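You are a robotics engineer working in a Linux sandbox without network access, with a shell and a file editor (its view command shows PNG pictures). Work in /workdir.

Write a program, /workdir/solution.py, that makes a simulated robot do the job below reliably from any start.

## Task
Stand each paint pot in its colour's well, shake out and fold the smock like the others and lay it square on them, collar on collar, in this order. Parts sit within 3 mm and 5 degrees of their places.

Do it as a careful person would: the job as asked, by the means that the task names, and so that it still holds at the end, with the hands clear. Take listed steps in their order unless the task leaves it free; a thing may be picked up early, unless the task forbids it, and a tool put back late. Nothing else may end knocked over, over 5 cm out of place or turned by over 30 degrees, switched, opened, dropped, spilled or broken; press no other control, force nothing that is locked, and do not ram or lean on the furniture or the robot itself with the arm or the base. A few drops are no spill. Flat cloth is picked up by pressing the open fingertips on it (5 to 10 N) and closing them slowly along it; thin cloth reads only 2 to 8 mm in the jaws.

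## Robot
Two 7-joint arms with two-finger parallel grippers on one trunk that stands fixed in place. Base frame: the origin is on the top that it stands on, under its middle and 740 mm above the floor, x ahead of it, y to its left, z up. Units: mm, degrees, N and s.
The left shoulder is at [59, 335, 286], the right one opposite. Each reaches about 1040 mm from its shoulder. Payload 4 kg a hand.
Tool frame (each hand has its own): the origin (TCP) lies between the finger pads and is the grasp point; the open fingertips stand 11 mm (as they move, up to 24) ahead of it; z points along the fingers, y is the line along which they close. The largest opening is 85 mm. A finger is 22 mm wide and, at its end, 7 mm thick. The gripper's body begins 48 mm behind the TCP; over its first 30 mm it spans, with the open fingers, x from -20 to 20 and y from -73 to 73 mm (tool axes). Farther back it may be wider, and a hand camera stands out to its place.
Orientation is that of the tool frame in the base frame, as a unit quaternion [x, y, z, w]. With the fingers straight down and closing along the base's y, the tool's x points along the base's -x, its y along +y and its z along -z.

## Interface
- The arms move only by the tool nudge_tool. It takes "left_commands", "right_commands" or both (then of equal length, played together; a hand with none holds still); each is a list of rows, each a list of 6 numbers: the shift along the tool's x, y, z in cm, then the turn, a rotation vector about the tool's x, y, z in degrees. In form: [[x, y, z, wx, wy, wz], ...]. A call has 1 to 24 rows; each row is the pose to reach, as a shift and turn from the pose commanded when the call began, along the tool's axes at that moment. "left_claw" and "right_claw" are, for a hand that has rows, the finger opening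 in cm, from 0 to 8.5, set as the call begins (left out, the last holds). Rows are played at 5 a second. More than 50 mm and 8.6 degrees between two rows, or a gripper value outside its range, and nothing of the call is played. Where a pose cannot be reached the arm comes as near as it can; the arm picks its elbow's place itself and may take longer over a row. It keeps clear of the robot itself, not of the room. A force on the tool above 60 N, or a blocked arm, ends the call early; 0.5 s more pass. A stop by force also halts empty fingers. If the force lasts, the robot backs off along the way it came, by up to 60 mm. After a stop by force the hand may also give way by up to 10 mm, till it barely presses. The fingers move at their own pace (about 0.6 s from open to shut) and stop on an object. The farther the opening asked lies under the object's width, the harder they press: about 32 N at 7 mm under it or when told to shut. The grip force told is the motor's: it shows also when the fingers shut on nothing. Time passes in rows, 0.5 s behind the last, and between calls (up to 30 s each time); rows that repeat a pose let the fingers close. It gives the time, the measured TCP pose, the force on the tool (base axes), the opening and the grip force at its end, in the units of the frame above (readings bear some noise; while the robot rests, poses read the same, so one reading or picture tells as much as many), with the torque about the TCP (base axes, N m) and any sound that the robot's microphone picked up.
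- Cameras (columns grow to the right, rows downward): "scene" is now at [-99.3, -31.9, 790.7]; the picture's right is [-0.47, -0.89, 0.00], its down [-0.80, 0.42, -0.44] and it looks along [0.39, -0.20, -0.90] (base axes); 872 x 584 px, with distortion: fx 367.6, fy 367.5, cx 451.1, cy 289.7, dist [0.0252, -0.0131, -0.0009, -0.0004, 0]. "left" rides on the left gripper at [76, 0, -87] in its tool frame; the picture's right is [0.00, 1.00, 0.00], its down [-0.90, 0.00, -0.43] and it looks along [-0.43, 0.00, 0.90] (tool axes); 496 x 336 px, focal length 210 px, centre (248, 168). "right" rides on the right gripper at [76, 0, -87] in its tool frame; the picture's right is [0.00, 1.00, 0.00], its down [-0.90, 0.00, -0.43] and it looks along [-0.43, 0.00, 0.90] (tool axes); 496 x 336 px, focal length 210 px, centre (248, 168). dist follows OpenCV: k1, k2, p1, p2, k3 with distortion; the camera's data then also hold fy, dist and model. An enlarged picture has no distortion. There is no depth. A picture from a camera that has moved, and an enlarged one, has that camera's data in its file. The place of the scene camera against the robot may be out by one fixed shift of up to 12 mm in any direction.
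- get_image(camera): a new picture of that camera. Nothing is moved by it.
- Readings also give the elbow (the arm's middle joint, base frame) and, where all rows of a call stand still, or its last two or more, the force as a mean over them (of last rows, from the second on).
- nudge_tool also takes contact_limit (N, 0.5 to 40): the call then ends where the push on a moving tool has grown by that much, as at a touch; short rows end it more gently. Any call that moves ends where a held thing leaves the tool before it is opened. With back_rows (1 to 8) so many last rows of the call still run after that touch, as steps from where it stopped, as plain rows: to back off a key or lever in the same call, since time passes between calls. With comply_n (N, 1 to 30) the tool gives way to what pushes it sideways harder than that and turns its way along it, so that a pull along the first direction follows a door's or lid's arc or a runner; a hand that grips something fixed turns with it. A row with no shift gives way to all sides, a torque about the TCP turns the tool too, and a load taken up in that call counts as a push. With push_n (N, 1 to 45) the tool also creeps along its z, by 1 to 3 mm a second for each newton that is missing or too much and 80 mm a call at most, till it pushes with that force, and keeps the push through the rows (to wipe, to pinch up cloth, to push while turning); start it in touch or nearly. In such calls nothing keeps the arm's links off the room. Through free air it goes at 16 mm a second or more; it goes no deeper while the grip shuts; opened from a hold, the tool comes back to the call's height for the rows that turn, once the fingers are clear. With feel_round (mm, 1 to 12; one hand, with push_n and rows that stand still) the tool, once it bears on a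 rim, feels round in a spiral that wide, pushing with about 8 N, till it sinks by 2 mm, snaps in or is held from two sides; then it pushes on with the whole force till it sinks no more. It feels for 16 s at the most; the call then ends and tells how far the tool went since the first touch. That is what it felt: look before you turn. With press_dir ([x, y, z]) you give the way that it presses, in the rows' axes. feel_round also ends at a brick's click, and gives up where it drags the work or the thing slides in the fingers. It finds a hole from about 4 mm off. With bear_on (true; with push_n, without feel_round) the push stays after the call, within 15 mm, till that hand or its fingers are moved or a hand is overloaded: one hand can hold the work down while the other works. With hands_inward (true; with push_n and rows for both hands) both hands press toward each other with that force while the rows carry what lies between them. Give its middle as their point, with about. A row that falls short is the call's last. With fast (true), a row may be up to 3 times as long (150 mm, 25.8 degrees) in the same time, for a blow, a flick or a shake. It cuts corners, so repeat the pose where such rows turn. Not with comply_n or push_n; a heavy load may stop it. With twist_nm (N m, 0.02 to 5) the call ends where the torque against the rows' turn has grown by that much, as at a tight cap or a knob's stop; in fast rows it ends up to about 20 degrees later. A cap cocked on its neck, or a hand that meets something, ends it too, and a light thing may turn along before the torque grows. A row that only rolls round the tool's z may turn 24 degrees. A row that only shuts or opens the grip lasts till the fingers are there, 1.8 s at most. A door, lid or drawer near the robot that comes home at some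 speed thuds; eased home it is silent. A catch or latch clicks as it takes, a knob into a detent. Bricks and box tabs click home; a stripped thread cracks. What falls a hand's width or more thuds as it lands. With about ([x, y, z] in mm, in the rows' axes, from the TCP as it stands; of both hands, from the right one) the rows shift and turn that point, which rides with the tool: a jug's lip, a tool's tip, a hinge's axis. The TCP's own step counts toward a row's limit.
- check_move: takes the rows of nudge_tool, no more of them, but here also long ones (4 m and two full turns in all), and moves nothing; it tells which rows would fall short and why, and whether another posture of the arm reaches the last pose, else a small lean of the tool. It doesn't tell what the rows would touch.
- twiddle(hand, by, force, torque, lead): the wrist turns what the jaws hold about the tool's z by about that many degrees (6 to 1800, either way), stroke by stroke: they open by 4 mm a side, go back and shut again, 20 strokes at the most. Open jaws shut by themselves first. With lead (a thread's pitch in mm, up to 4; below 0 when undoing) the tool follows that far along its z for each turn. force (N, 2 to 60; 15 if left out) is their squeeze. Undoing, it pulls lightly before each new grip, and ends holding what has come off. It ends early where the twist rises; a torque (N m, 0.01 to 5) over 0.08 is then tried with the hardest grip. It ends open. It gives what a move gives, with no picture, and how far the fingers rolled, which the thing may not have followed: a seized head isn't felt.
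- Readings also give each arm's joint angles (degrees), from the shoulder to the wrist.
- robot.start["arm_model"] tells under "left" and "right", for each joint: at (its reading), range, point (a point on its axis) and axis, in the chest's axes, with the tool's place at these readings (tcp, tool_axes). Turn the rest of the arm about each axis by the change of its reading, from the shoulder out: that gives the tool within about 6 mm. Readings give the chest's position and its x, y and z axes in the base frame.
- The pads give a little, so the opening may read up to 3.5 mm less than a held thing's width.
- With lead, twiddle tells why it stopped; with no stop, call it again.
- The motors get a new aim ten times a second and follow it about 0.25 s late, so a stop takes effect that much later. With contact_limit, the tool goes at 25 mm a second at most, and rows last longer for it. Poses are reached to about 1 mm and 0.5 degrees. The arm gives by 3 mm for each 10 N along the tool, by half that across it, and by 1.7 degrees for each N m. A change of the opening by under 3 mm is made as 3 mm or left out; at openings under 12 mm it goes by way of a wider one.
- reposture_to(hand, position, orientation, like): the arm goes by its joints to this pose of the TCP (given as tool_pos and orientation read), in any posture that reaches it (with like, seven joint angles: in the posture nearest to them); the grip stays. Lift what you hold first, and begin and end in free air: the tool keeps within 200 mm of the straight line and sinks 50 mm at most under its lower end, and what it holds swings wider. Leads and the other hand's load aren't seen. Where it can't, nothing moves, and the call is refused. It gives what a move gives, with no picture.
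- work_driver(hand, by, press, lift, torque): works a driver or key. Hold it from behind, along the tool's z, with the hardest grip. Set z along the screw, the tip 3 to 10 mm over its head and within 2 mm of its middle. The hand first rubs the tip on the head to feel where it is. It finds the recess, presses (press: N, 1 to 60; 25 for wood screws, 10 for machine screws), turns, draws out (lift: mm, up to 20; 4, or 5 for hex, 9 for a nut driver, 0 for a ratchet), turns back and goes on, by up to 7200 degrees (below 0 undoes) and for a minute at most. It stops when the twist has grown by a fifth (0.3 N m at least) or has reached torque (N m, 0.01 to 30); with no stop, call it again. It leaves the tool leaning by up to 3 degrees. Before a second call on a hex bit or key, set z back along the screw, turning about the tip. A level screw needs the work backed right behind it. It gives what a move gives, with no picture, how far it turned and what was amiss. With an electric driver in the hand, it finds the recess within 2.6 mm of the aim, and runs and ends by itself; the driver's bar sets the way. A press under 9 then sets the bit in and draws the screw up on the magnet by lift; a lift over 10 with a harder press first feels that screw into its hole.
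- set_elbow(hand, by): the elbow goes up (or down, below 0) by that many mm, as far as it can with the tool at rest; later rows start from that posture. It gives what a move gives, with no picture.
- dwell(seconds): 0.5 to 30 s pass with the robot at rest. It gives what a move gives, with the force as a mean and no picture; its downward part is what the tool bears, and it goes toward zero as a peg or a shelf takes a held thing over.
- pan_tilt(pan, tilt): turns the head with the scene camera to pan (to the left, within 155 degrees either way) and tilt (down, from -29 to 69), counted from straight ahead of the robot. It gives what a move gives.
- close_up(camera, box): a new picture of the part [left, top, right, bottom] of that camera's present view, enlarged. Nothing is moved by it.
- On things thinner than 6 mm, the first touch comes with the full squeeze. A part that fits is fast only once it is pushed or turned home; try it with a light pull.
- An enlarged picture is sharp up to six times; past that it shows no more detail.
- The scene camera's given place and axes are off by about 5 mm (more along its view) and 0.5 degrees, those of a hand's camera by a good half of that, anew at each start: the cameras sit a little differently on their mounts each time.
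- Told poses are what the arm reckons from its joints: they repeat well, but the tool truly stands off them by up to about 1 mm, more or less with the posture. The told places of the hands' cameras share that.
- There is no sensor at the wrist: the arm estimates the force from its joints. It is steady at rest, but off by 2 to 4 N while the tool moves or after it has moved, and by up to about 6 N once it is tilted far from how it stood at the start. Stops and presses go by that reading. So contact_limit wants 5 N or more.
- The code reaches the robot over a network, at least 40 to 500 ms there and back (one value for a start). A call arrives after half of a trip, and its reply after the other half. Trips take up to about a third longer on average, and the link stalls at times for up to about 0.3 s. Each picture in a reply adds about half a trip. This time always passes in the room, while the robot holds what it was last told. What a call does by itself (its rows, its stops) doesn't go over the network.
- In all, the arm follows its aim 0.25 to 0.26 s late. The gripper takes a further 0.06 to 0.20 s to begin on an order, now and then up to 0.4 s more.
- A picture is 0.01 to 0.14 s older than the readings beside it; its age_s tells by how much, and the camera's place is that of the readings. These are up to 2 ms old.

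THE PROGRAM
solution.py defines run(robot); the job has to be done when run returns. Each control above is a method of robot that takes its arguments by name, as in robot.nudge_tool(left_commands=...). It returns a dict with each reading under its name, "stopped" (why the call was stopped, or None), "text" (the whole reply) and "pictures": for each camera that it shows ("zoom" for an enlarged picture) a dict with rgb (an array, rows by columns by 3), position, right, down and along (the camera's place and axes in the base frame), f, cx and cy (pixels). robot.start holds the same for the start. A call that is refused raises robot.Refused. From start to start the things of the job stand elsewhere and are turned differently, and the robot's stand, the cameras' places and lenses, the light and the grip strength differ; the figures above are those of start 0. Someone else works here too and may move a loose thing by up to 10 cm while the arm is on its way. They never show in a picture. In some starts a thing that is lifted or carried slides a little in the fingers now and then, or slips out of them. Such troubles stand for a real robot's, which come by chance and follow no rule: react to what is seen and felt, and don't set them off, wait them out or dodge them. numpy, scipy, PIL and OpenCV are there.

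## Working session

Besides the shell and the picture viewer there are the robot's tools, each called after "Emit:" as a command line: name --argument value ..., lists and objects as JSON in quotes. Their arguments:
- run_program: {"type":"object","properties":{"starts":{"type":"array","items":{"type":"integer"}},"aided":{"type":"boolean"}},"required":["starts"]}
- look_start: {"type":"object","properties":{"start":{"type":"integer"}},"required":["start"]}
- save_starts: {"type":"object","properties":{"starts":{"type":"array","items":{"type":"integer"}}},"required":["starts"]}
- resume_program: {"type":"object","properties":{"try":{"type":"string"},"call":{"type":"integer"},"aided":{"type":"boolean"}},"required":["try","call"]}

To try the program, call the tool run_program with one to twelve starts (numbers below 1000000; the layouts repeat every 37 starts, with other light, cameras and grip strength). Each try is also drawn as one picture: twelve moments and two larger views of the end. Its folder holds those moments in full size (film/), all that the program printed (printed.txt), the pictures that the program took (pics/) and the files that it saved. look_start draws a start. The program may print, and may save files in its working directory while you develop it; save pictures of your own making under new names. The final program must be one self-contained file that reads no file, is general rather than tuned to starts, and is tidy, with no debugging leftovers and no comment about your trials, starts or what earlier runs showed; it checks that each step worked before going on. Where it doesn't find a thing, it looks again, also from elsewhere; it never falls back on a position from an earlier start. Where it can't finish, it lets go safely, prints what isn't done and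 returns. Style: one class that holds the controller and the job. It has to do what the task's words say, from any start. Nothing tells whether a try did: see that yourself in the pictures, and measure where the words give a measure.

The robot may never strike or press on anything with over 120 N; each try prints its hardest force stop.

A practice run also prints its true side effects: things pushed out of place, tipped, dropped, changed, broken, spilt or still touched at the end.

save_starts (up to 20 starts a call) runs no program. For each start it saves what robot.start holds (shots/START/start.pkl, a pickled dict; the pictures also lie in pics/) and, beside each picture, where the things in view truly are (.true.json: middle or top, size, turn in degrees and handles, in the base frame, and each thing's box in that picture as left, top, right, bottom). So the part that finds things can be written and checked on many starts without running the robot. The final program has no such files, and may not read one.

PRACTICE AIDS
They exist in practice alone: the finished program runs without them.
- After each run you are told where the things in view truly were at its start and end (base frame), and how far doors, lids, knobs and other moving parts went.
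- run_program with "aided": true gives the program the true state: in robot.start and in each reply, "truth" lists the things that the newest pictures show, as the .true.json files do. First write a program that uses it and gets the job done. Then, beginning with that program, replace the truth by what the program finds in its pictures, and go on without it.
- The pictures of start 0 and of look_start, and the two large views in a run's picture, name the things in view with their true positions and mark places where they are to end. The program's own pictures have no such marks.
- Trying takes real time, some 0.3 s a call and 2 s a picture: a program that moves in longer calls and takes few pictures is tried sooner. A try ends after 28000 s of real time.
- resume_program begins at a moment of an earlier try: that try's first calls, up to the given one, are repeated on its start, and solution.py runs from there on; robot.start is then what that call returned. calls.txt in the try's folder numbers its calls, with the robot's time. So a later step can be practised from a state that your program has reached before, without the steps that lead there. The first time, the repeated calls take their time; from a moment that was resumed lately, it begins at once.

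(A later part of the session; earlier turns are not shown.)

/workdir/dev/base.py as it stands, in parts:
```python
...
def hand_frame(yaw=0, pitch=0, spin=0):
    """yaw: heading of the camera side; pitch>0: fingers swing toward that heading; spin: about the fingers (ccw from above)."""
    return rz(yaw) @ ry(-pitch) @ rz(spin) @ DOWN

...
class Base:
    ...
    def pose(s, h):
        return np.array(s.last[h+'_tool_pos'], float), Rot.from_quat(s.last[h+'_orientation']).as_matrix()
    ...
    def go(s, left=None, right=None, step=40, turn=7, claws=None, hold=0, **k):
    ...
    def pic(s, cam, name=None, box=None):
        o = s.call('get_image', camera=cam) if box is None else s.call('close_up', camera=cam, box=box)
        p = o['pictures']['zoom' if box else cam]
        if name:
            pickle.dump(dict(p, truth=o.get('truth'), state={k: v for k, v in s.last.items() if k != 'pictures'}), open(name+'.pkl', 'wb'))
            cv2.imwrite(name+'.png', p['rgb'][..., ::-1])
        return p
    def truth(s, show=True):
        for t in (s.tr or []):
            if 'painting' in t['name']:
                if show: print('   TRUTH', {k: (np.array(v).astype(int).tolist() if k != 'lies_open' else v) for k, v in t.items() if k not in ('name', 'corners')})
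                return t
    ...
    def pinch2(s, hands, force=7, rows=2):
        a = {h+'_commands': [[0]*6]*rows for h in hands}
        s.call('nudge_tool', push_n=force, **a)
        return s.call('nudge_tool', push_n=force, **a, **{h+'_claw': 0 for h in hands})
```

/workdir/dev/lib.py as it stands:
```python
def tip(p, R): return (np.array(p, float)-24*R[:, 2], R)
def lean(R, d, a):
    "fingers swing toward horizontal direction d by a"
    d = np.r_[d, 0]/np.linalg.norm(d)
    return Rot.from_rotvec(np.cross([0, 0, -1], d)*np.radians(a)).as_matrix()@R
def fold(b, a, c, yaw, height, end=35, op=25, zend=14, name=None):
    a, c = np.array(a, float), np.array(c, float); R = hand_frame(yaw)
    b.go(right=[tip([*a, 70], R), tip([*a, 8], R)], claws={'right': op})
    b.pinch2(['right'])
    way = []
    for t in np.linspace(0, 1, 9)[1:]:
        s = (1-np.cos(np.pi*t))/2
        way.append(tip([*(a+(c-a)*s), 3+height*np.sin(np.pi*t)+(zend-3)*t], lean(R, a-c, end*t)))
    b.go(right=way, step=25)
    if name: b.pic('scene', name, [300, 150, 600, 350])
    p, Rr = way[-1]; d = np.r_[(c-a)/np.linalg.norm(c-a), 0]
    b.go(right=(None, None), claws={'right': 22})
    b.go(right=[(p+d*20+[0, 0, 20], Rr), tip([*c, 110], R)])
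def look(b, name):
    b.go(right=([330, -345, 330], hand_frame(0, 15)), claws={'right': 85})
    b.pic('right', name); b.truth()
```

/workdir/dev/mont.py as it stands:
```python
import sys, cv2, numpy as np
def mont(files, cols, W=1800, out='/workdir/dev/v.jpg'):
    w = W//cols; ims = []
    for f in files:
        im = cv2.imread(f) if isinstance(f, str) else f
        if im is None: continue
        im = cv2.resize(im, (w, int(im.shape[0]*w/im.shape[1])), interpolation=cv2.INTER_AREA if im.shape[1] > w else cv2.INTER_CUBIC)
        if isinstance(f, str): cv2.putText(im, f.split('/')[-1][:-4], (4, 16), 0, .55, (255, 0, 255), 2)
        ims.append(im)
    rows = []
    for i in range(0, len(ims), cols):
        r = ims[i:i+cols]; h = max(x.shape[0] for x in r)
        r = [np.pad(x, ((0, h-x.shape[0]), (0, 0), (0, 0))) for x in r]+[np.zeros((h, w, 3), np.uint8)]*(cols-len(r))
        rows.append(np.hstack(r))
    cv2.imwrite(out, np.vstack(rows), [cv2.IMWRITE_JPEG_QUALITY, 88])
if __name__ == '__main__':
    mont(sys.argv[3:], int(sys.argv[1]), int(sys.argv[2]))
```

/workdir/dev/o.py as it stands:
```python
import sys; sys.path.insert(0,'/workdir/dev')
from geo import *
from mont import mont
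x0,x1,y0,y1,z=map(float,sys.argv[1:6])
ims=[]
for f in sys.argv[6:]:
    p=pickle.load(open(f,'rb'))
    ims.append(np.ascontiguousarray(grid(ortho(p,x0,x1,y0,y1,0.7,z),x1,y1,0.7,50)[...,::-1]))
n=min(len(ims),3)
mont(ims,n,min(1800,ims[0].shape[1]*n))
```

View /workdir/dev/v.jpg

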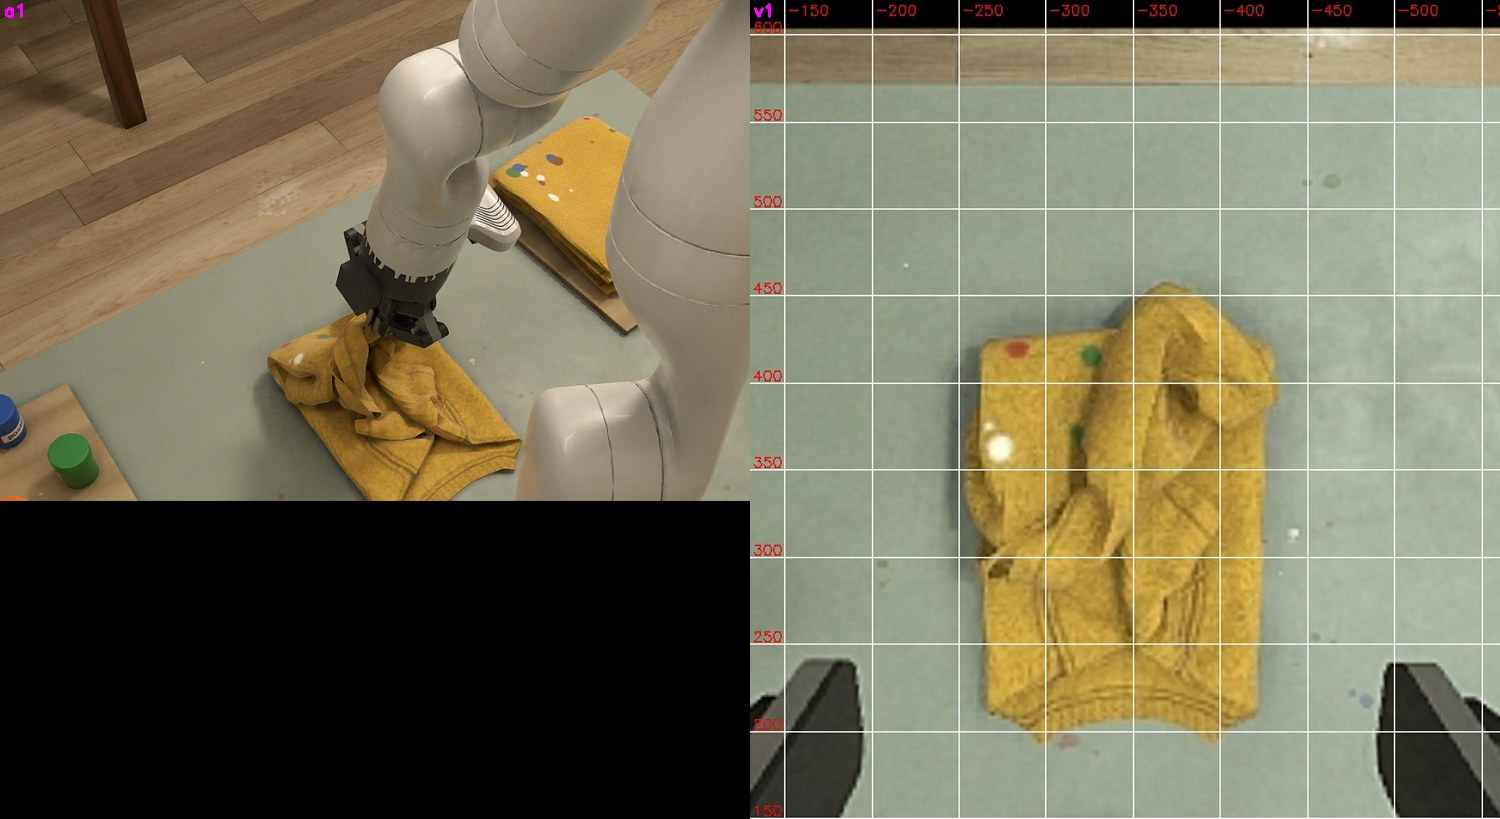

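```bash
cd /workdir; cat >> dev/lib.py <<'E'
SH = {'left': np.array([60, 335, 286.]), 'right': np.array([60, -335, 286.])}
def reach(h, p, R, lo=262, hi=700):
    p = np.array(p, float); d = (p-SH[h])[:2]
    for a in sorted(np.arange(-70, 71, 1.), key=abs):
        Q = lean(R, d, a)
        if lo < np.linalg.norm(p-Q[:, 2]*334-SH[h]) < hi: return tip(p, Q)
    return tip(p, R)
E
cat > dev/e12.py <<'E'
def run(robot):
    b = Base(robot)
    RL, RR = hand_frame(-35), hand_frame(-90, -12)
    b.go(right=reach('right', [552, -405, 90], RR), left=reach('left', [552, -250, 110], RL), claws={'left': 25, 'right': 25})
    b.go(right=[reach('right', [552, -405, z], RR) for z in (60, 10)], left=[reach('left', [552, -283, z], RL) for z in (60, 10)])
    b.pinch2(['left', 'right'])
    L, Rr = [], []
    for t in np.linspace(0, 1, 11)[1:]:
        s = (1-np.cos(np.pi*t))/2; x = 552+(255-552)*s; z = 3+105*np.sin(np.pi*t)+24*t
        L.append(reach('left', [x, -283, z], RL)); Rr.append(reach('right', [x, -405, z], RR))
    b.go(left=L, right=Rr, step=35)
    b.pic('scene', 'a1', [300, 150, 600, 350])
    b.go(left=(None, None), right=(None, None), claws={'left': 22, 'right': 22})
    b.go(left=[reach('left', [250, -275, 100], RL), reach('left', [380, 50, 300], RL)], right=[reach('right', [250, -410, 100], RR), ([330, -345, 330], hand_frame(0, 15))], step=48)
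    b.pic('right', 'r1'); b.truth()
    # scoop
    R = lean(hand_frame(-90), [-1, 0], 35)
    x = 425
    b.go(right=[([x+25, -345, 90], R), ([x+15, -345, 37], R), ([x-10, -345, 36], R)], claws={'right': 50})
    b.pic('scene', 'a2', [300, 150, 600, 350])
    b.go(right=(None, None), claws={'right': 0}, hold=2)
    R0 = hand_frame(-90)
    b.go(right=[([x-30, -345, 110], R), ([x-80, -345, 200], R0), ([x-90, -345, 320], R0)], step=30, hold=3)
    b.pic('scene', 'a3', [300, 100, 660, 340])
    b.go(left=([400, -100, 330], hand_frame(-90, 70)))
    b.pic('left', 'l1')
E
cat dev/base.py dev/lib.py dev/e12.py > solution.py
```

```text
(no output)
```

Emit:
resume_program --try "015_start1" --call 72 --aided true

```text
start 1: the program ran to its end; ended at 201 s after 16 calls; force stops 0; side effects: none; picture: runs/017_start1/film.png
truly, at the start (base frame, mm): paint pot middle [446.0, 179.0, 23.0], turned -34.0 degrees; paint pot middle [496.0, -13.0, 32.0], turned -17.0 degrees; paint pot middle [415.0, -53.0, 32.0], turned 100.0 degrees; paint pot middle [506.0, 94.0, 32.0], turned -109.0 degrees; paint pot middle [385.0, 17.0, 32.0], turned -74.0 degrees; yellow painting smock middle [110.0, -748.0, 32.0], its own corners (two of the hem, then the upper outer ends) [[105.0, -827.0, 1.0], [105.0, -754.0, 1.0], [214.0, -711.0, 1.0], [27.0, -793.0, 1.0]], the middle of its top edge [142.0, -668.0, 5.0], 21% lying open; folded smock middle [384.0, -702.0, 40.0], turned 95.0 degrees; pots board middle [370.0, 15.0, 5.0], turned 90.0 degrees; folded smock middle [371.0, -709.0, 19.0], turned 92.0 degrees; beech pot holder middle [288.0, 15.0, 18.0], turned 90.0 degrees; smock board middle [379.0, -707.0, 5.0], turned 93.0 degrees
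truly, at the end (base frame, mm): paint pot middle [446.0, 179.0, 23.0], turned -34.0 degrees; paint pot middle [496.0, -13.0, 32.0], turned -17.0 degrees; paint pot middle [415.0, -53.0, 32.0], turned 100.0 degrees; paint pot middle [506.0, 94.0, 32.0], turned -109.0 degrees; paint pot middle [385.0, 17.0, 32.0], turned -74.0 degrees; yellow painting smock middle [304.0, -345.0, 15.0], its own corners (two of the hem, then the upper outer ends) [[239.0, -320.0, 45.0], [244.0, -403.0, 43.0], [301.0, -385.0, 9.0], [277.0, -296.0, 9.0]], the middle of its top edge [191.0, -350.0, 2.0], 25% lying open; pots board middle [370.0, 15.0, 5.0], turned 90.0 degrees; beech pot holder middle [288.0, 15.0, 18.0], turned 90.0 degrees
 -21, 67, -7] el=[273, 26, 483]
      R [553.0, -409.3, 112.0] w=25.5 F=[-1.4, 0.7, 0.6] q=[-28, 42, -20, 88, 2, 55, -78] el=[302, -468, 601]
[2] nudge_tool real=3.2 t=168.3 
      L [547.3, -278.2, 33.4] w=24.7 F=[1.2, 1.2, 1.5] q=[57, 71, 22, 38, -24, 58, -7] el=[280, -1, 423]
      R [551.4, -410.7, 33.9] w=25.5 F=[-0.3, 2.1, 0.6] q=[-28, 49, -19, 92, 4, 44, -78] el=[335, -483, 565]
[3] nudge_tool real=3.9 t=169.4 
      L [547.9, -279.0, 31.5] w=24.7 F=[-0.1, 2.4, 2.8] q=[57, 71, 22, 38, -24, 58, -7] el=[281, -2, 421]
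      R [552.1, -409.8, 30.1] w=25.5 F=[0.2, 0.6, 3.6] q=[-28, 49, -19, 92, 4, 43, -78] el=[337, -483, 563]
[4] nudge_tool real=24.6 t=175.3 
      L [547.8, -282.3, 31.6] w=7.5 F=[-2.3, 1.5, 6.5] q=[57, 71, 21, 38, -24, 57, -7] el=[282, -1, 421]
      R [553.0, -409.4, 30.2] w=6.8 F=[0.0, 0.5, 7.3] q=[-28, 49, -19, 92, 4, 43, -78] el=[337, -483, 563]
[5] nudge_tool real=19.1 t=179.6 
      L [255.6, -281.2, 46.2] w=6.5 F=[0.3, 0.8, 1.5] q=[81, 61, 22, 58, -20, 66, -26] el=[123, -33, 490]
      R [253.9, -410.2, 47.0] w=3.1 F=[-0.7, 1.2, 0.4] q=[-51, 30, -20, 140, 1, 21, -58] el=[187, -497, 651]
[6] close_up real=2.9
[7] nudge_tool real=10.7 t=181.0 
      L [255.8, -281.1, 45.2] w=22.4 F=[0.6, 0.8, 0.5] q=[81, 61, 22, 58, -20, 66, -26] el=[123, -33, 489]
      R [254.2, -410.3, 47.3] w=22.1 F=[-0.9, 0.9, -0.1] q=[-51, 30, -20, 140, 1, 21, -58] el=[186, -497, 651]
[8] nudge_tool real=9.9 t=185.1 
      L [378.7, 51.1, 324.1] w=22.4 F=[0.3, 0.6, 0.8] q=[63, 16, 29, 86, -8, 80, 2] el=[122, 225, 689]
      R [330.4, -344.2, 329.9] w=22.4 F=[-0.4, 1.1, 0.2] q=[-44, -18, -26, 117, -14, 66, 22] el=[-41, -240, 684]
[9] get_image real=1.6
   TRUTH {'centre': [304, -345, 15], 'top_z': 53, 'own_corners': [[239, -320, 45], [244, -402, 43], [301, -385, 9], [277, -296, 9]], 'lies_open': 0.25, 'neck': [191, -350, 2]}
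[10] nudge_tool real=3.8 t=190.1 
      R [415.0, -344.6, 36.0] w=50.4 F=[-1.2, 2.1, -0.3] q=[-16, 57, -25, 88, 19, 76, -106] el=[396, -433, 518]
[11] close_up real=1.7
[12] nudge_tool real=5.2 t=192.3 
      R [415.0, -344.5, 36.1] w=0.0 F=[-1.2, 2.3, -0.2] q=[-16, 57, -25, 88, 19, 76, -106] el=[395, -433, 518]
[13] nudge_tool real=5.2 t=196.3 
      R [335.4, -346.1, 319.6] w=0.0 F=[-0.2, 1.5, 0.1] q=[-39, -4, -32, 107, -2, 76, -83] el=[32, -315, 705]
[14] close_up real=3.2
[15] nudge_tool real=3.0 t=200.2 
      L [399.8, -99.9, 330.4] w=22.4 F=[0.7, 2.0, 0.6] q=[20, 23, -3, 116, -92, 60, 136] el=[215, 280, 674]
[16] get_image real=0.9
```

```bash
cd /workdir; R=$(ls -d runs/* | tail -1); python dev/o.py 150 500 -560 -130 20 $R/r1.pkl; cp dev/v.jpg dev/v1.jpg; python dev/mont.py 3 1800 $R/a1.png dev/v1.jpg $R/a2.png $R/a3.png $R/l1.png; tail -3 $R/calls.txt
```

```text
86 196.5 s close_up
87 200.2 s nudge_tool
88 200.4 s get_image
```

View /workdir/dev/v.jpg

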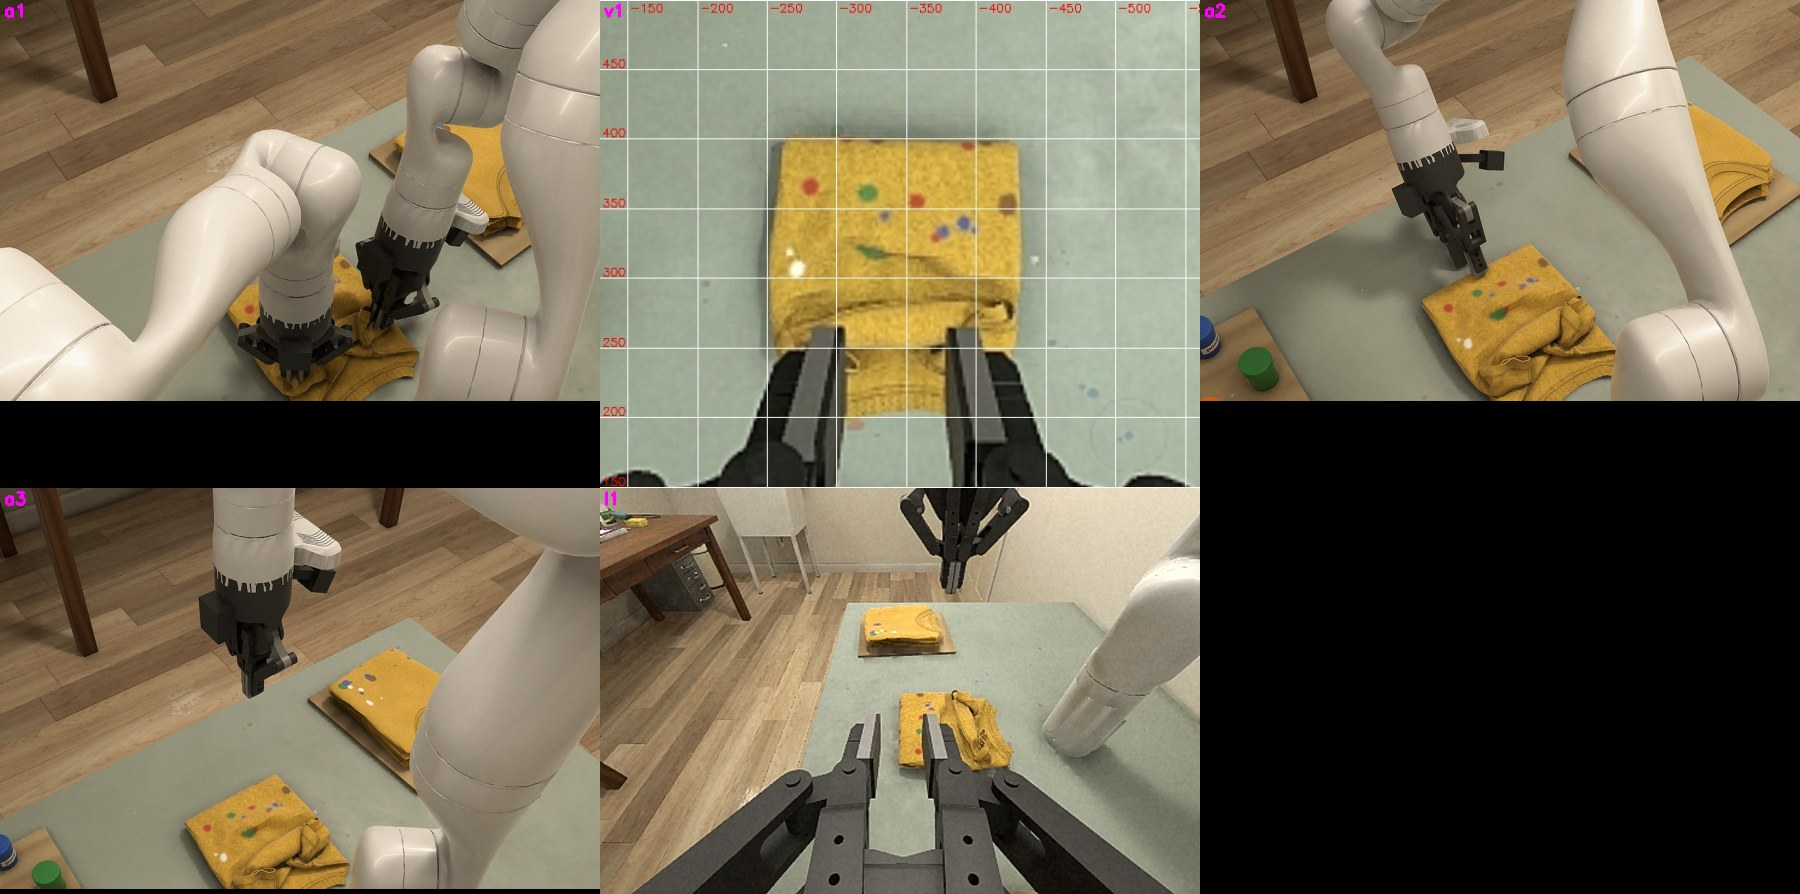

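```bash
cd /workdir; cat > dev/e12.py <<'E'
def run(robot):
    b = Base(robot)
    R = lean(hand_frame(-90), [-1, 0], 35)
    x = 400
    b.go(right=[([x+30, -345, 110], R), ([x+12, -345, 37], R), ([x-16, -345, 35.5], R)], left=[([400, -60, 200], hand_frame(-90, 70))]*3, claws={'right': 50, 'left': 85})
    b.pic('left', 'a2', [168, 60, 328, 200])
    b.go(right=(None, None), claws={'right': 0}, hold=2)
    b.pic('left', 'a3', [168, 60, 328, 200])
    R0 = hand_frame(-90)
    b.go(right=[([x-40, -345, 110], R), ([x-90, -345, 200], R0), ([x-100, -345, 330], R0)], step=30, hold=3)
    b.pic('scene', 'a4', [300, 100, 660, 340])
    b.pic('left', 'l1')
    # turn and lay
    c = np.array([384, -702.]); a = np.radians(5); u = np.array([np.cos(a), np.sin(a)])
    R1 = hand_frame(95)
    def w(s, z, R=R1): return reach('right', [*(c+u*s), z], R)
    b.go(right=[([330, -450, 340], hand_frame(-30)), ([320, -580, 340], hand_frame(30)), w(-110, 300)], step=30, turn=8, hold=6)
    b.pic('left', 'l2', [168, 20, 328, 160])
    b.go(right=[w(-105, 255), w(-60, 235), w(20, 170, lean(R1, -u, 15)), w(80, 100, lean(R1, -u, 30)), w(98, 66, lean(R1, -u, 35))], step=25)
    b.pic('left', 'l3', [168, 20, 328, 160])
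    b.go(right=(None, None), claws={'right': 30})
    b.go(right=[w(130, 75, lean(R1, -u, 35)), w(130, 140, lean(R1, -u, 20)), ([330, -700, 300], hand_frame(0, 15))])
    b.go(right=(None, None), claws={'right': 85})
    b.pic('left', 'l4', [168, 20, 328, 160])
    b.pic('right', 'r1'); b.truth()
E
cat dev/base.py dev/lib.py dev/e12.py > solution.py
```

```text
(no output)
```

Emit:
resume_program --try "017_start1" --call 87 --aided true

```text
start 1: the program ran to its end; ended at 234 s after 17 calls; force stops 0; side effects: none; picture: runs/018_start1/film.png
truly, at the start (base frame, mm): paint pot middle [446.0, 179.0, 23.0], turned -34.0 degrees; paint pot middle [496.0, -13.0, 32.0], turned -17.0 degrees; paint pot middle [415.0, -53.0, 32.0], turned 100.0 degrees; paint pot middle [506.0, 94.0, 32.0], turned -109.0 degrees; paint pot middle [385.0, 17.0, 32.0], turned -74.0 degrees; yellow painting smock middle [110.0, -748.0, 32.0], its own corners (two of the hem, then the upper outer ends) [[105.0, -827.0, 1.0], [105.0, -754.0, 1.0], [214.0, -711.0, 1.0], [27.0, -793.0, 1.0]], the middle of its top edge [142.0, -668.0, 5.0], 21% lying open; folded smock middle [384.0, -702.0, 40.0], turned 95.0 degrees; pots board middle [370.0, 15.0, 5.0], turned 90.0 degrees; folded smock middle [371.0, -709.0, 19.0], turned 92.0 degrees; beech pot holder middle [288.0, 15.0, 18.0], turned 90.0 degrees; smock board middle [379.0, -707.0, 5.0], turned 93.0 degrees
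truly, at the end (base frame, mm): paint pot middle [446.0, 179.0, 23.0], turned -34.0 degrees; paint pot middle [496.0, -13.0, 32.0], turned -17.0 degrees; paint pot middle [415.0, -53.0, 32.0], turned 100.0 degrees; paint pot middle [506.0, 94.0, 32.0], turned -109.0 degrees; paint pot middle [385.0, 17.0, 32.0], turned -74.0 degrees; yellow painting smock middle [404.0, -701.0, 69.0], its own corners (two of the hem, then the upper outer ends) [[318.0, -769.0, 62.0], [330.0, -667.0, 68.0], [383.0, -654.0, 81.0], [375.0, -749.0, 80.0]], the middle of its top edge [282.0, -696.0, 78.0], 25% lying open; pots board middle [370.0, 15.0, 5.0], turned 90.0 degrees; beech pot holder middle [288.0, 15.0, 18.0], turned 90.0 degrees; folded smock middle [384.0, -702.0, 40.0], turned 95.0 degrees; folded smock middle [371.0, -709.0, 19.0], turned 92.0 degrees; smock board middle [379.0, -707.0, 5.0], turned 93.0 degrees
[1] nudge_tool real=3.2 t=202.7 
      L [399.7, -59.8, 199.9] w=84.8 F=[0.1, 2.5, 0.6] q=[15, 40, -1, 125, -100, 66, 164] el=[322, 265, 609]
      R [383.7, -344.2, 35.5] w=49.9 F=[-1.9, 1.2, 0.4] q=[-19, 55, -28, 95, 20, 72, -109] el=[384, -445, 529]
[2] close_up real=1.9
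[3] nudge_tool real=27.6 t=209.2 
      R [384.3, -344.2, 36.0] w=6.0 F=[-1.9, 1.1, 0.3] q=[-19, 55, -28, 94, 20, 72, -108] el=[383, -445, 529]
[4] close_up real=2.9
[5] nudge_tool real=20.6 t=213.3 
      R [300.6, -346.3, 329.8] w=4.7 F=[-1.1, 1.7, -1.0] q=[-51, -11, -37, 110, -7, 79, -74] el=[2, -269, 698]
[6] close_up real=2.1
[7] get_image real=1.6
[8] nudge_tool real=28.1 t=219.4 
      R [277.8, -698.2, 324.0] w=3.6 F=[-0.8, 2.6, -0.6] q=[-74, 18, -21, 83, 6, 80, 141] el=[88, -455, 687]
[9] nudge_tool real=8.8 t=221.6 
      R [274.9, -710.3, 324.3] w=3.6 F=[0.5, 3.0, 0.0] q=[-76, 19, -22, 82, 7, 81, 149] el=[87, -463, 684]
[10] close_up real=1.9
[11] nudge_tool real=19.3 t=225.5 
      R [495.9, -691.4, 87.2] w=3.6 F=[-2.1, 1.9, 1.5] q=[-32, 70, -9, 35, 27, 104, 121] el=[394, -544, 427]
[12] close_up real=1.6
[13] nudge_tool real=6.8 t=227.1 
      R [495.5, -691.5, 86.9] w=29.6 F=[-1.8, 1.8, 1.1] q=[-32, 70, -9, 36, 27, 103, 121] el=[393, -544, 428]
[14] nudge_tool real=8.0 t=231.4 
      R [330.4, -700.4, 299.8] w=29.6 F=[0.1, 2.1, -0.1] q=[-66, 16, -4, 91, -13, 67, 67] el=[103, -438, 690]
[15] nudge_tool real=1.4 t=232.9 
      R [330.2, -700.5, 299.6] w=85.3 F=[0.2, 1.8, 0.0] q=[-66, 16, -4, 91, -13, 66, 67] el=[102, -438, 690]
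[16] close_up real=0.7
[17] get_image real=0.6
   TRUTH {'centre': [404, -701, 69], 'top_z': 101, 'own_corners': [[318, -769, 62], [330, -667, 68], [383, -654, 81], [375, -749, 80]], 'lies_open': 0.25, 'neck': [282, -696, 78]}
```

```bash
cd /workdir; R=$(ls -d runs/* | tail -1); python dev/o.py 200 550 -880 -530 65 $R/r1.pkl; cp dev/v.jpg dev/v1.jpg; python dev/mont.py 4 2000 $R/a2.png $R/a3.png $R/a4.png $R/l1.png $R/l2.png $R/l3.png $R/l4.png dev/v1.jpg; tail -3 $R/calls.txt
```

```text
102 232.9 s nudge_tool
103 233.2 s close_up
104 233.5 s get_image
```

View /workdir/dev/v.jpg

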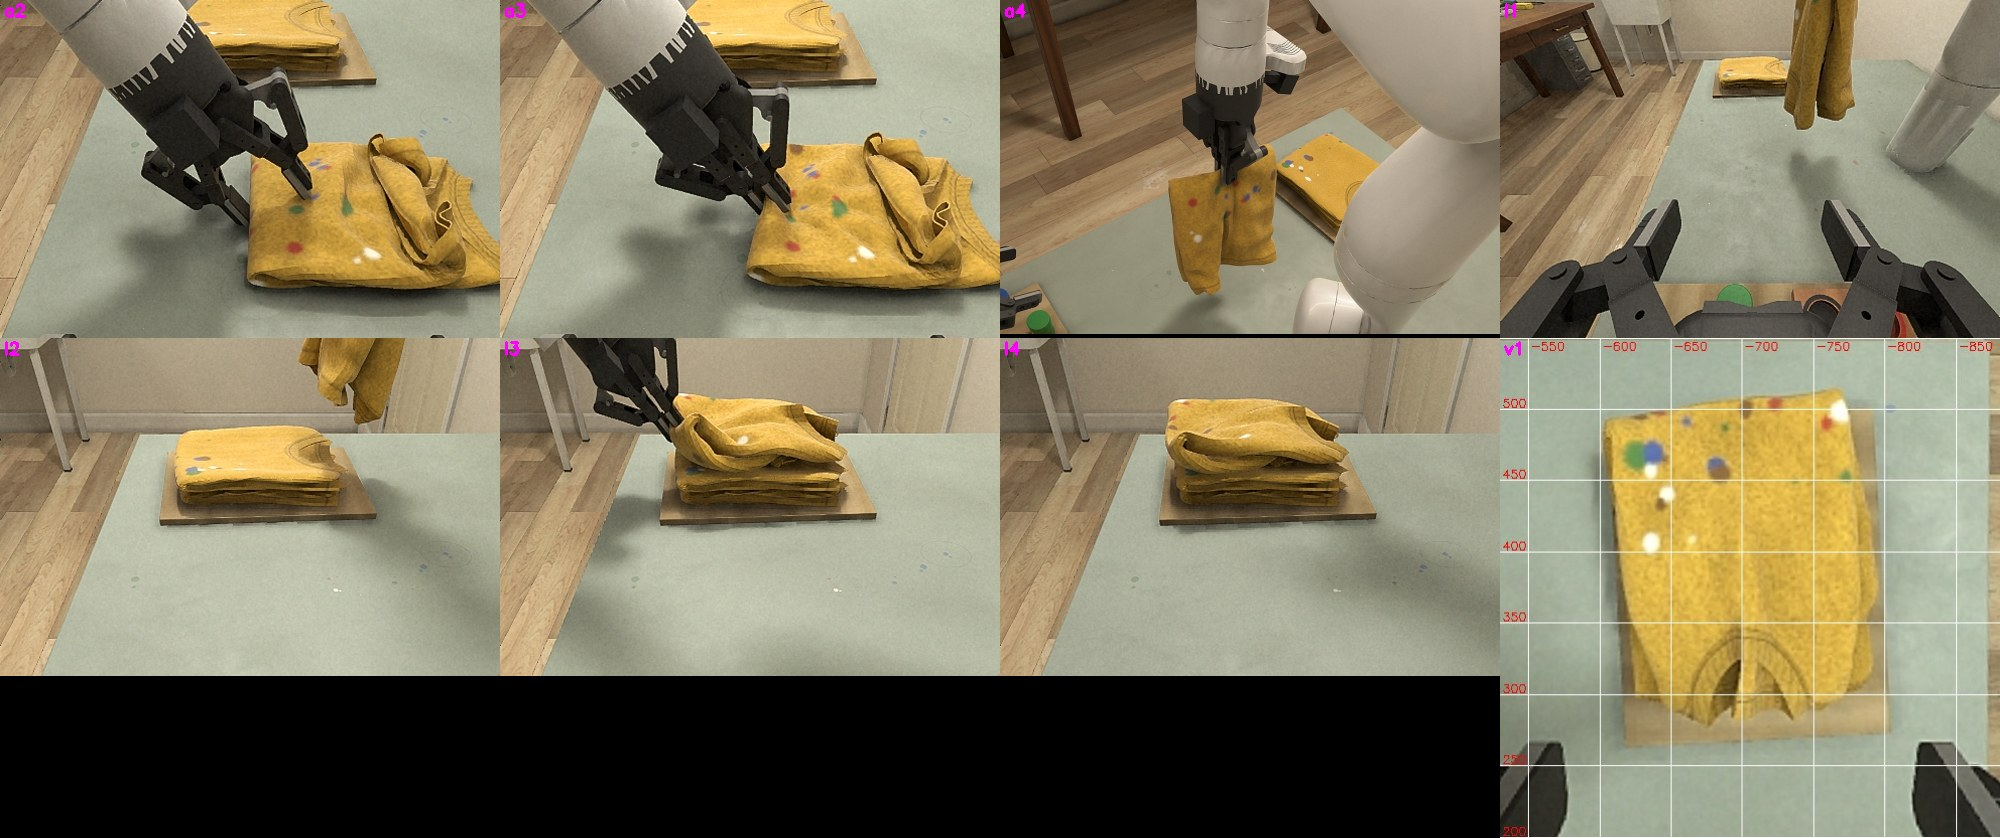

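```bash
cd /workdir; cat >> dev/lib.py <<'E'
RS = hand_frame(-90)
def both(b, pts, R=(RS, RS), **k):
    "pts: list of (left tip, right tip[, lean toward +x])"
    def f(h, p, Q, a): return reach(h, p, lean(Q, [1, 0], a))
    return b.go(left=[f('left', w[0], R[0], w[2] if len(w) > 2 else 0) for w in pts], right=[f('right', w[1], R[1], w[2] if len(w) > 2 else 0) for w in pts], **k)
def pinch_both(b, l, r, R=(RS, RS)):
    both(b, [([*l, 110], [*r, 110]), ([*l, 8], [*r, 8])], R, claws={'left': 25, 'right': 25}, step=48)
    b.pinch2(['left', 'right'])
def away(b, name):
    pl, pr = b.pose('left'), b.pose('right')
    b.go(left=[(pl[0]+[0, 0, 90], None), reach('left', [380, 120, 280], RS)], right=[(pr[0]+[0, 0, 90], None), ([345, -345, 330], hand_frame(0, 15))], step=48, turn=8.4)
    b.go(right=(None, None), claws={'right': 85})
    b.pic('right', name); return b.truth()
def arc(b, l0, l1, r0, r1, hl, hr, end, zend=14):
    l0, l1, r0, r1 = map(np.array, (l0, l1, r0, r1)); pts = []
    for t in np.linspace(0, 1, 9)[1:]:
        s = (1-np.cos(np.pi*t))/2; z = 3+(zend-3)*t
        pts.append(([*(l0+(l1-l0)*s), z+hl*np.sin(np.pi*t)], [*(r0+(r1-r0)*s), z+hr*np.sin(np.pi*t)], end*t))
    both(b, pts, step=25)
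    b.go(left=(None, None), right=(None, None), claws={'left': 22, 'right': 22})
E
cat > dev/e13.py <<'E'
def run(robot):
    b = Base(robot)
    # hem corner (left hand) and shoulder (right hand) of the left side
    pinch_both(b, [560, -200], [255, -200], (hand_frame(-45), hand_frame(-90)))
    xc = 440
    both(b, [([520, -150, 150], [270, -260, 150]), ([400, -130, 300], [290, -400, 300]), ([250, -130, 430], [250, -485, 440])], hold=5)
    b.pic('scene', 's1', [250, 100, 650, 370])
    both(b, [([x, -130, z], [x+10, -485, z+8]) for x, z in ((270, 385), (330, 340), (530, 100), (570, 30), (xc+135, 10))], step=30)
    b.go(left=(None, None), right=(None, None), claws={'left': 30, 'right': 30})
    t = away(b, 'r1')
    c = np.array(t['own_corners'])[:, :2]
    H = c[:2][np.argmin(c[:2, 0])]; C = c[2:][np.argmin(c[2:, 0])]
    l, r = H+[16, -16], C+[16, 10]
    d = np.linalg.norm(l-r); print('held', l, r, d)
    pinch_both(b, l, r)
    yl = -130; dy = np.sqrt(d*d-65**2); xc = 470
    both(b, [([l[0]+10, l[1], 150], [r[0]+60, r[1], 170]), ([260, yl, 440], [260, yl-d+8, 470])], hold=8)
    b.pic('scene', 's2', [250, 100, 650, 370])
    both(b, [([x, yl, z], [x+k, yl-dy+4, z+m]) for x, z, k, m in ((275, 390, 15, 25), (335, 340, 30, 20), (560, 85, 65, 0), (605, 25, 65, 0), (xc+145, 14, 65, 0))], step=30)
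    b.pic('scene', 's3', [250, 100, 650, 370]); b.truth()
    arc(b, [xc+145, yl], [xc+61, yl], [xc+210, yl-dy+4], [xc-4, yl-dy+4], 38, 80, 30)
    t = away(b, 'r2')
E
cat dev/base.py dev/lib.py dev/e13.py > solution.py
```

```text
(no output)
```

Emit:
resume_program --try "014_start1" --call 41 --aided true

```text
start 1: the program ran to its end; ended at 160 s after 22 calls; force stops 0; side effects: none; picture: runs/019_start1/film.png
truly, at the start (base frame, mm): paint pot middle [446.0, 179.0, 23.0], turned -34.0 degrees; paint pot middle [496.0, -13.0, 32.0], turned -17.0 degrees; paint pot middle [415.0, -53.0, 32.0], turned 100.0 degrees; paint pot middle [506.0, 94.0, 32.0], turned -109.0 degrees; paint pot middle [385.0, 17.0, 32.0], turned -74.0 degrees; yellow painting smock middle [110.0, -748.0, 32.0], its own corners (two of the hem, then the upper outer ends) [[105.0, -827.0, 1.0], [105.0, -754.0, 1.0], [214.0, -711.0, 1.0], [27.0, -793.0, 1.0]], the middle of its top edge [142.0, -668.0, 5.0], 21% lying open; folded smock middle [384.0, -702.0, 40.0], turned 95.0 degrees; pots board middle [370.0, 15.0, 5.0], turned 90.0 degrees; folded smock middle [371.0, -709.0, 19.0], turned 92.0 degrees; beech pot holder middle [288.0, 15.0, 18.0], turned 90.0 degrees; smock board middle [379.0, -707.0, 5.0], turned 93.0 degrees
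truly, at the end (base frame, mm): paint pot middle [446.0, 179.0, 23.0], turned -34.0 degrees; paint pot middle [496.0, -13.0, 32.0], turned -17.0 degrees; paint pot middle [415.0, -53.0, 32.0], turned 100.0 degrees; paint pot middle [506.0, 94.0, 32.0], turned -109.0 degrees; paint pot middle [385.0, 17.0, 32.0], turned -74.0 degrees; yellow painting smock middle [446.0, -362.0, 17.0], its own corners (two of the hem, then the upper outer ends) [[259.0, -277.0, 2.0], [399.0, -388.0, 35.0], [516.0, -384.0, 19.0], [300.0, -412.0, 6.0]], the middle of its top edge [460.0, -451.0, 2.0], 32% lying open; pots board middle [370.0, 15.0, 5.0], turned 90.0 degrees; beech pot holder middle [288.0, 15.0, 18.0], turned 90.0 degrees
=24.7 F=[0.3, -1.0, 0.7] q=[56, 52, 6, 78, -7, 51, 42] el=[251, 56, 542]
      R [304.0, -372.0, 32.2] w=24.7 F=[-0.7, 0.8, 0.0] q=[-18, 30, -11, 141, 27, 12, -108] el=[258, -402, 650]
[12] nudge_tool real=5.4 t=135.2 
      L [407.6, -126.9, 27.3] w=24.7 F=[0.9, 1.0, 2.7] q=[56, 53, 6, 78, -7, 50, 42] el=[252, 55, 540]
      R [304.1, -372.2, 28.7] w=24.7 F=[-1.1, 0.8, 3.1] q=[-18, 31, -10, 141, 27, 11, -108] el=[264, -400, 647]
[13] nudge_tool real=16.9 t=137.9 
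      L [408.2, -127.7, 27.0] w=0.0 F=[0.2, -0.3, 6.1] q=[56, 53, 6, 78, -7, 50, 42] el=[253, 55, 540]
      R [304.9, -372.2, 28.7] w=2.3 F=[0.0, 2.0, 8.1] q=[-18, 31, -10, 141, 27, 11, -108] el=[264, -400, 647]
[14] nudge_tool real=29.6 t=143.1 
      L [258.2, -131.1, 459.3] w=0.0 F=[1.1, 0.4, 0.2] q=[69, 29, 6, 39, -3, 111, 25] el=[138, 140, 653]
      R [259.8, -388.5, 490.7] w=2.3 F=[-0.4, 0.9, -0.4] q=[-44, -12, -18, 82, -4, 110, -65] el=[-11, -270, 696]
[15] close_up real=2.3
[16] nudge_tool real=32.7 t=149.1 
      L [614.2, -128.4, 37.8] w=0.0 F=[0.6, 0.3, -0.4] q=[41, 69, 6, 38, -6, 68, 53] el=[359, 76, 438]
      R [678.9, -384.0, 37.3] w=2.3 F=[-1.3, 1.3, 1.2] q=[-14, 60, -21, 64, 22, 60, -98] el=[409, -425, 501]
[17] close_up real=3.4
   TRUTH {'centre': [470, -363, 16], 'top_z': 53, 'own_corners': [[260, -277, 2], [402, -386, 38], [636, -387, 29], [300, -412, 5]], 'lies_open': 0.39, 'neck': [464, -448, 2]}
[18] nudge_tool real=21.3 t=153.1 
      L [518.9, -130.7, 34.5] w=0.0 F=[-1.0, -0.8, 1.0] q=[72, 56, 28, 84, 6, 26, 26] el=[174, -2, 518]
      R [455.6, -384.4, 35.8] w=2.3 F=[0.0, 0.1, 1.2] q=[-6, 36, 8, 141, 27, -25, -105] el=[305, -363, 627]
[19] nudge_tool real=6.3 t=154.4 
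      L [518.9, -130.7, 34.5] w=22.1 F=[-0.9, -0.8, 0.9] q=[72, 56, 28, 84, 6, 26, 26] el=[174, -2, 518]
      R [456.0, -384.3, 35.6] w=22.4 F=[0.5, -0.2, 1.3] q=[-7, 36, 8, 141, 27, -24, -105] el=[304, -365, 627]
[20] nudge_tool real=7.8 t=158.4 
      L [380.0, 120.7, 305.3] w=22.1 F=[1.6, 0.2, -0.1] q=[49, 11, 20, 95, -4, 75, 61] el=[118, 272, 699]
      R [344.1, -345.3, 329.9] w=22.4 F=[-0.3, 1.4, -0.9] q=[-99, 30, -129, 115, 33, 73, -38] el=[12, -533, 652]
[21] nudge_tool real=1.4 t=159.9 
      R [344.2, -345.1, 329.8] w=85.3 F=[-0.3, 1.3, -0.9] q=[-99, 30, -128, 115, 33, 73, -38] el=[12, -533, 652]
[22] get_image real=0.5
   TRUTH {'centre': [446, -362, 17], 'top_z': 49, 'own_corners': [[259, -277, 2], [399, -388, 35], [516, -384, 19], [300, -412, 6]], 'lies_open': 0.32, 'neck': [460, -451, 2]}
```

```bash
cd /workdir; R=$(ls -d runs/* | tail -1); python dev/o.py 150 650 -650 -50 5 $R/r1.pkl; cp dev/v.jpg dev/v1.jpg; python dev/o.py 150 650 -650 -50 5 $R/r2.pkl; cp dev/v.jpg dev/v2.jpg; python dev/mont.py 3 1950 $R/s1.png $R/s2.png $R/s3.png dev/v1.jpg dev/v2.jpg; tail -3 $R/calls.txt; grep -E "TRUTH|held" $R/printed.txt
```

```text
61 158.4 s nudge_tool
62 159.9 s nudge_tool
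63 160.1 s get_image
   TRUTH {'centre': [469, -317, 6], 'top_z': 36, 'own_corners': [[590, -114, -31], [391, -112, 2], [287, -382, 7], [529, -433, 13]], 'lies_open': 0.72, 'neck': [454, -503, 2]}
held [ 407. -128.] [ 303. -372.] 265.23951440160647
   TRUTH {'centre': [470, -363, 16], 'top_z': 53, 'own_corners': [[260, -277, 2], [402, -386, 38], [636, -387, 29], [300, -412, 5]], 'lies_open': 0.39, 'neck': [464, -448, 2]}
   TRUTH {'centre': [446, -362, 17], 'top_z': 49, 'own_corners': [[259, -277, 2], [399, -388, 35], [516, -384, 19], [300, -412, 6]], 'lies_open': 0.32, 'neck': [460, -451, 2]}
```

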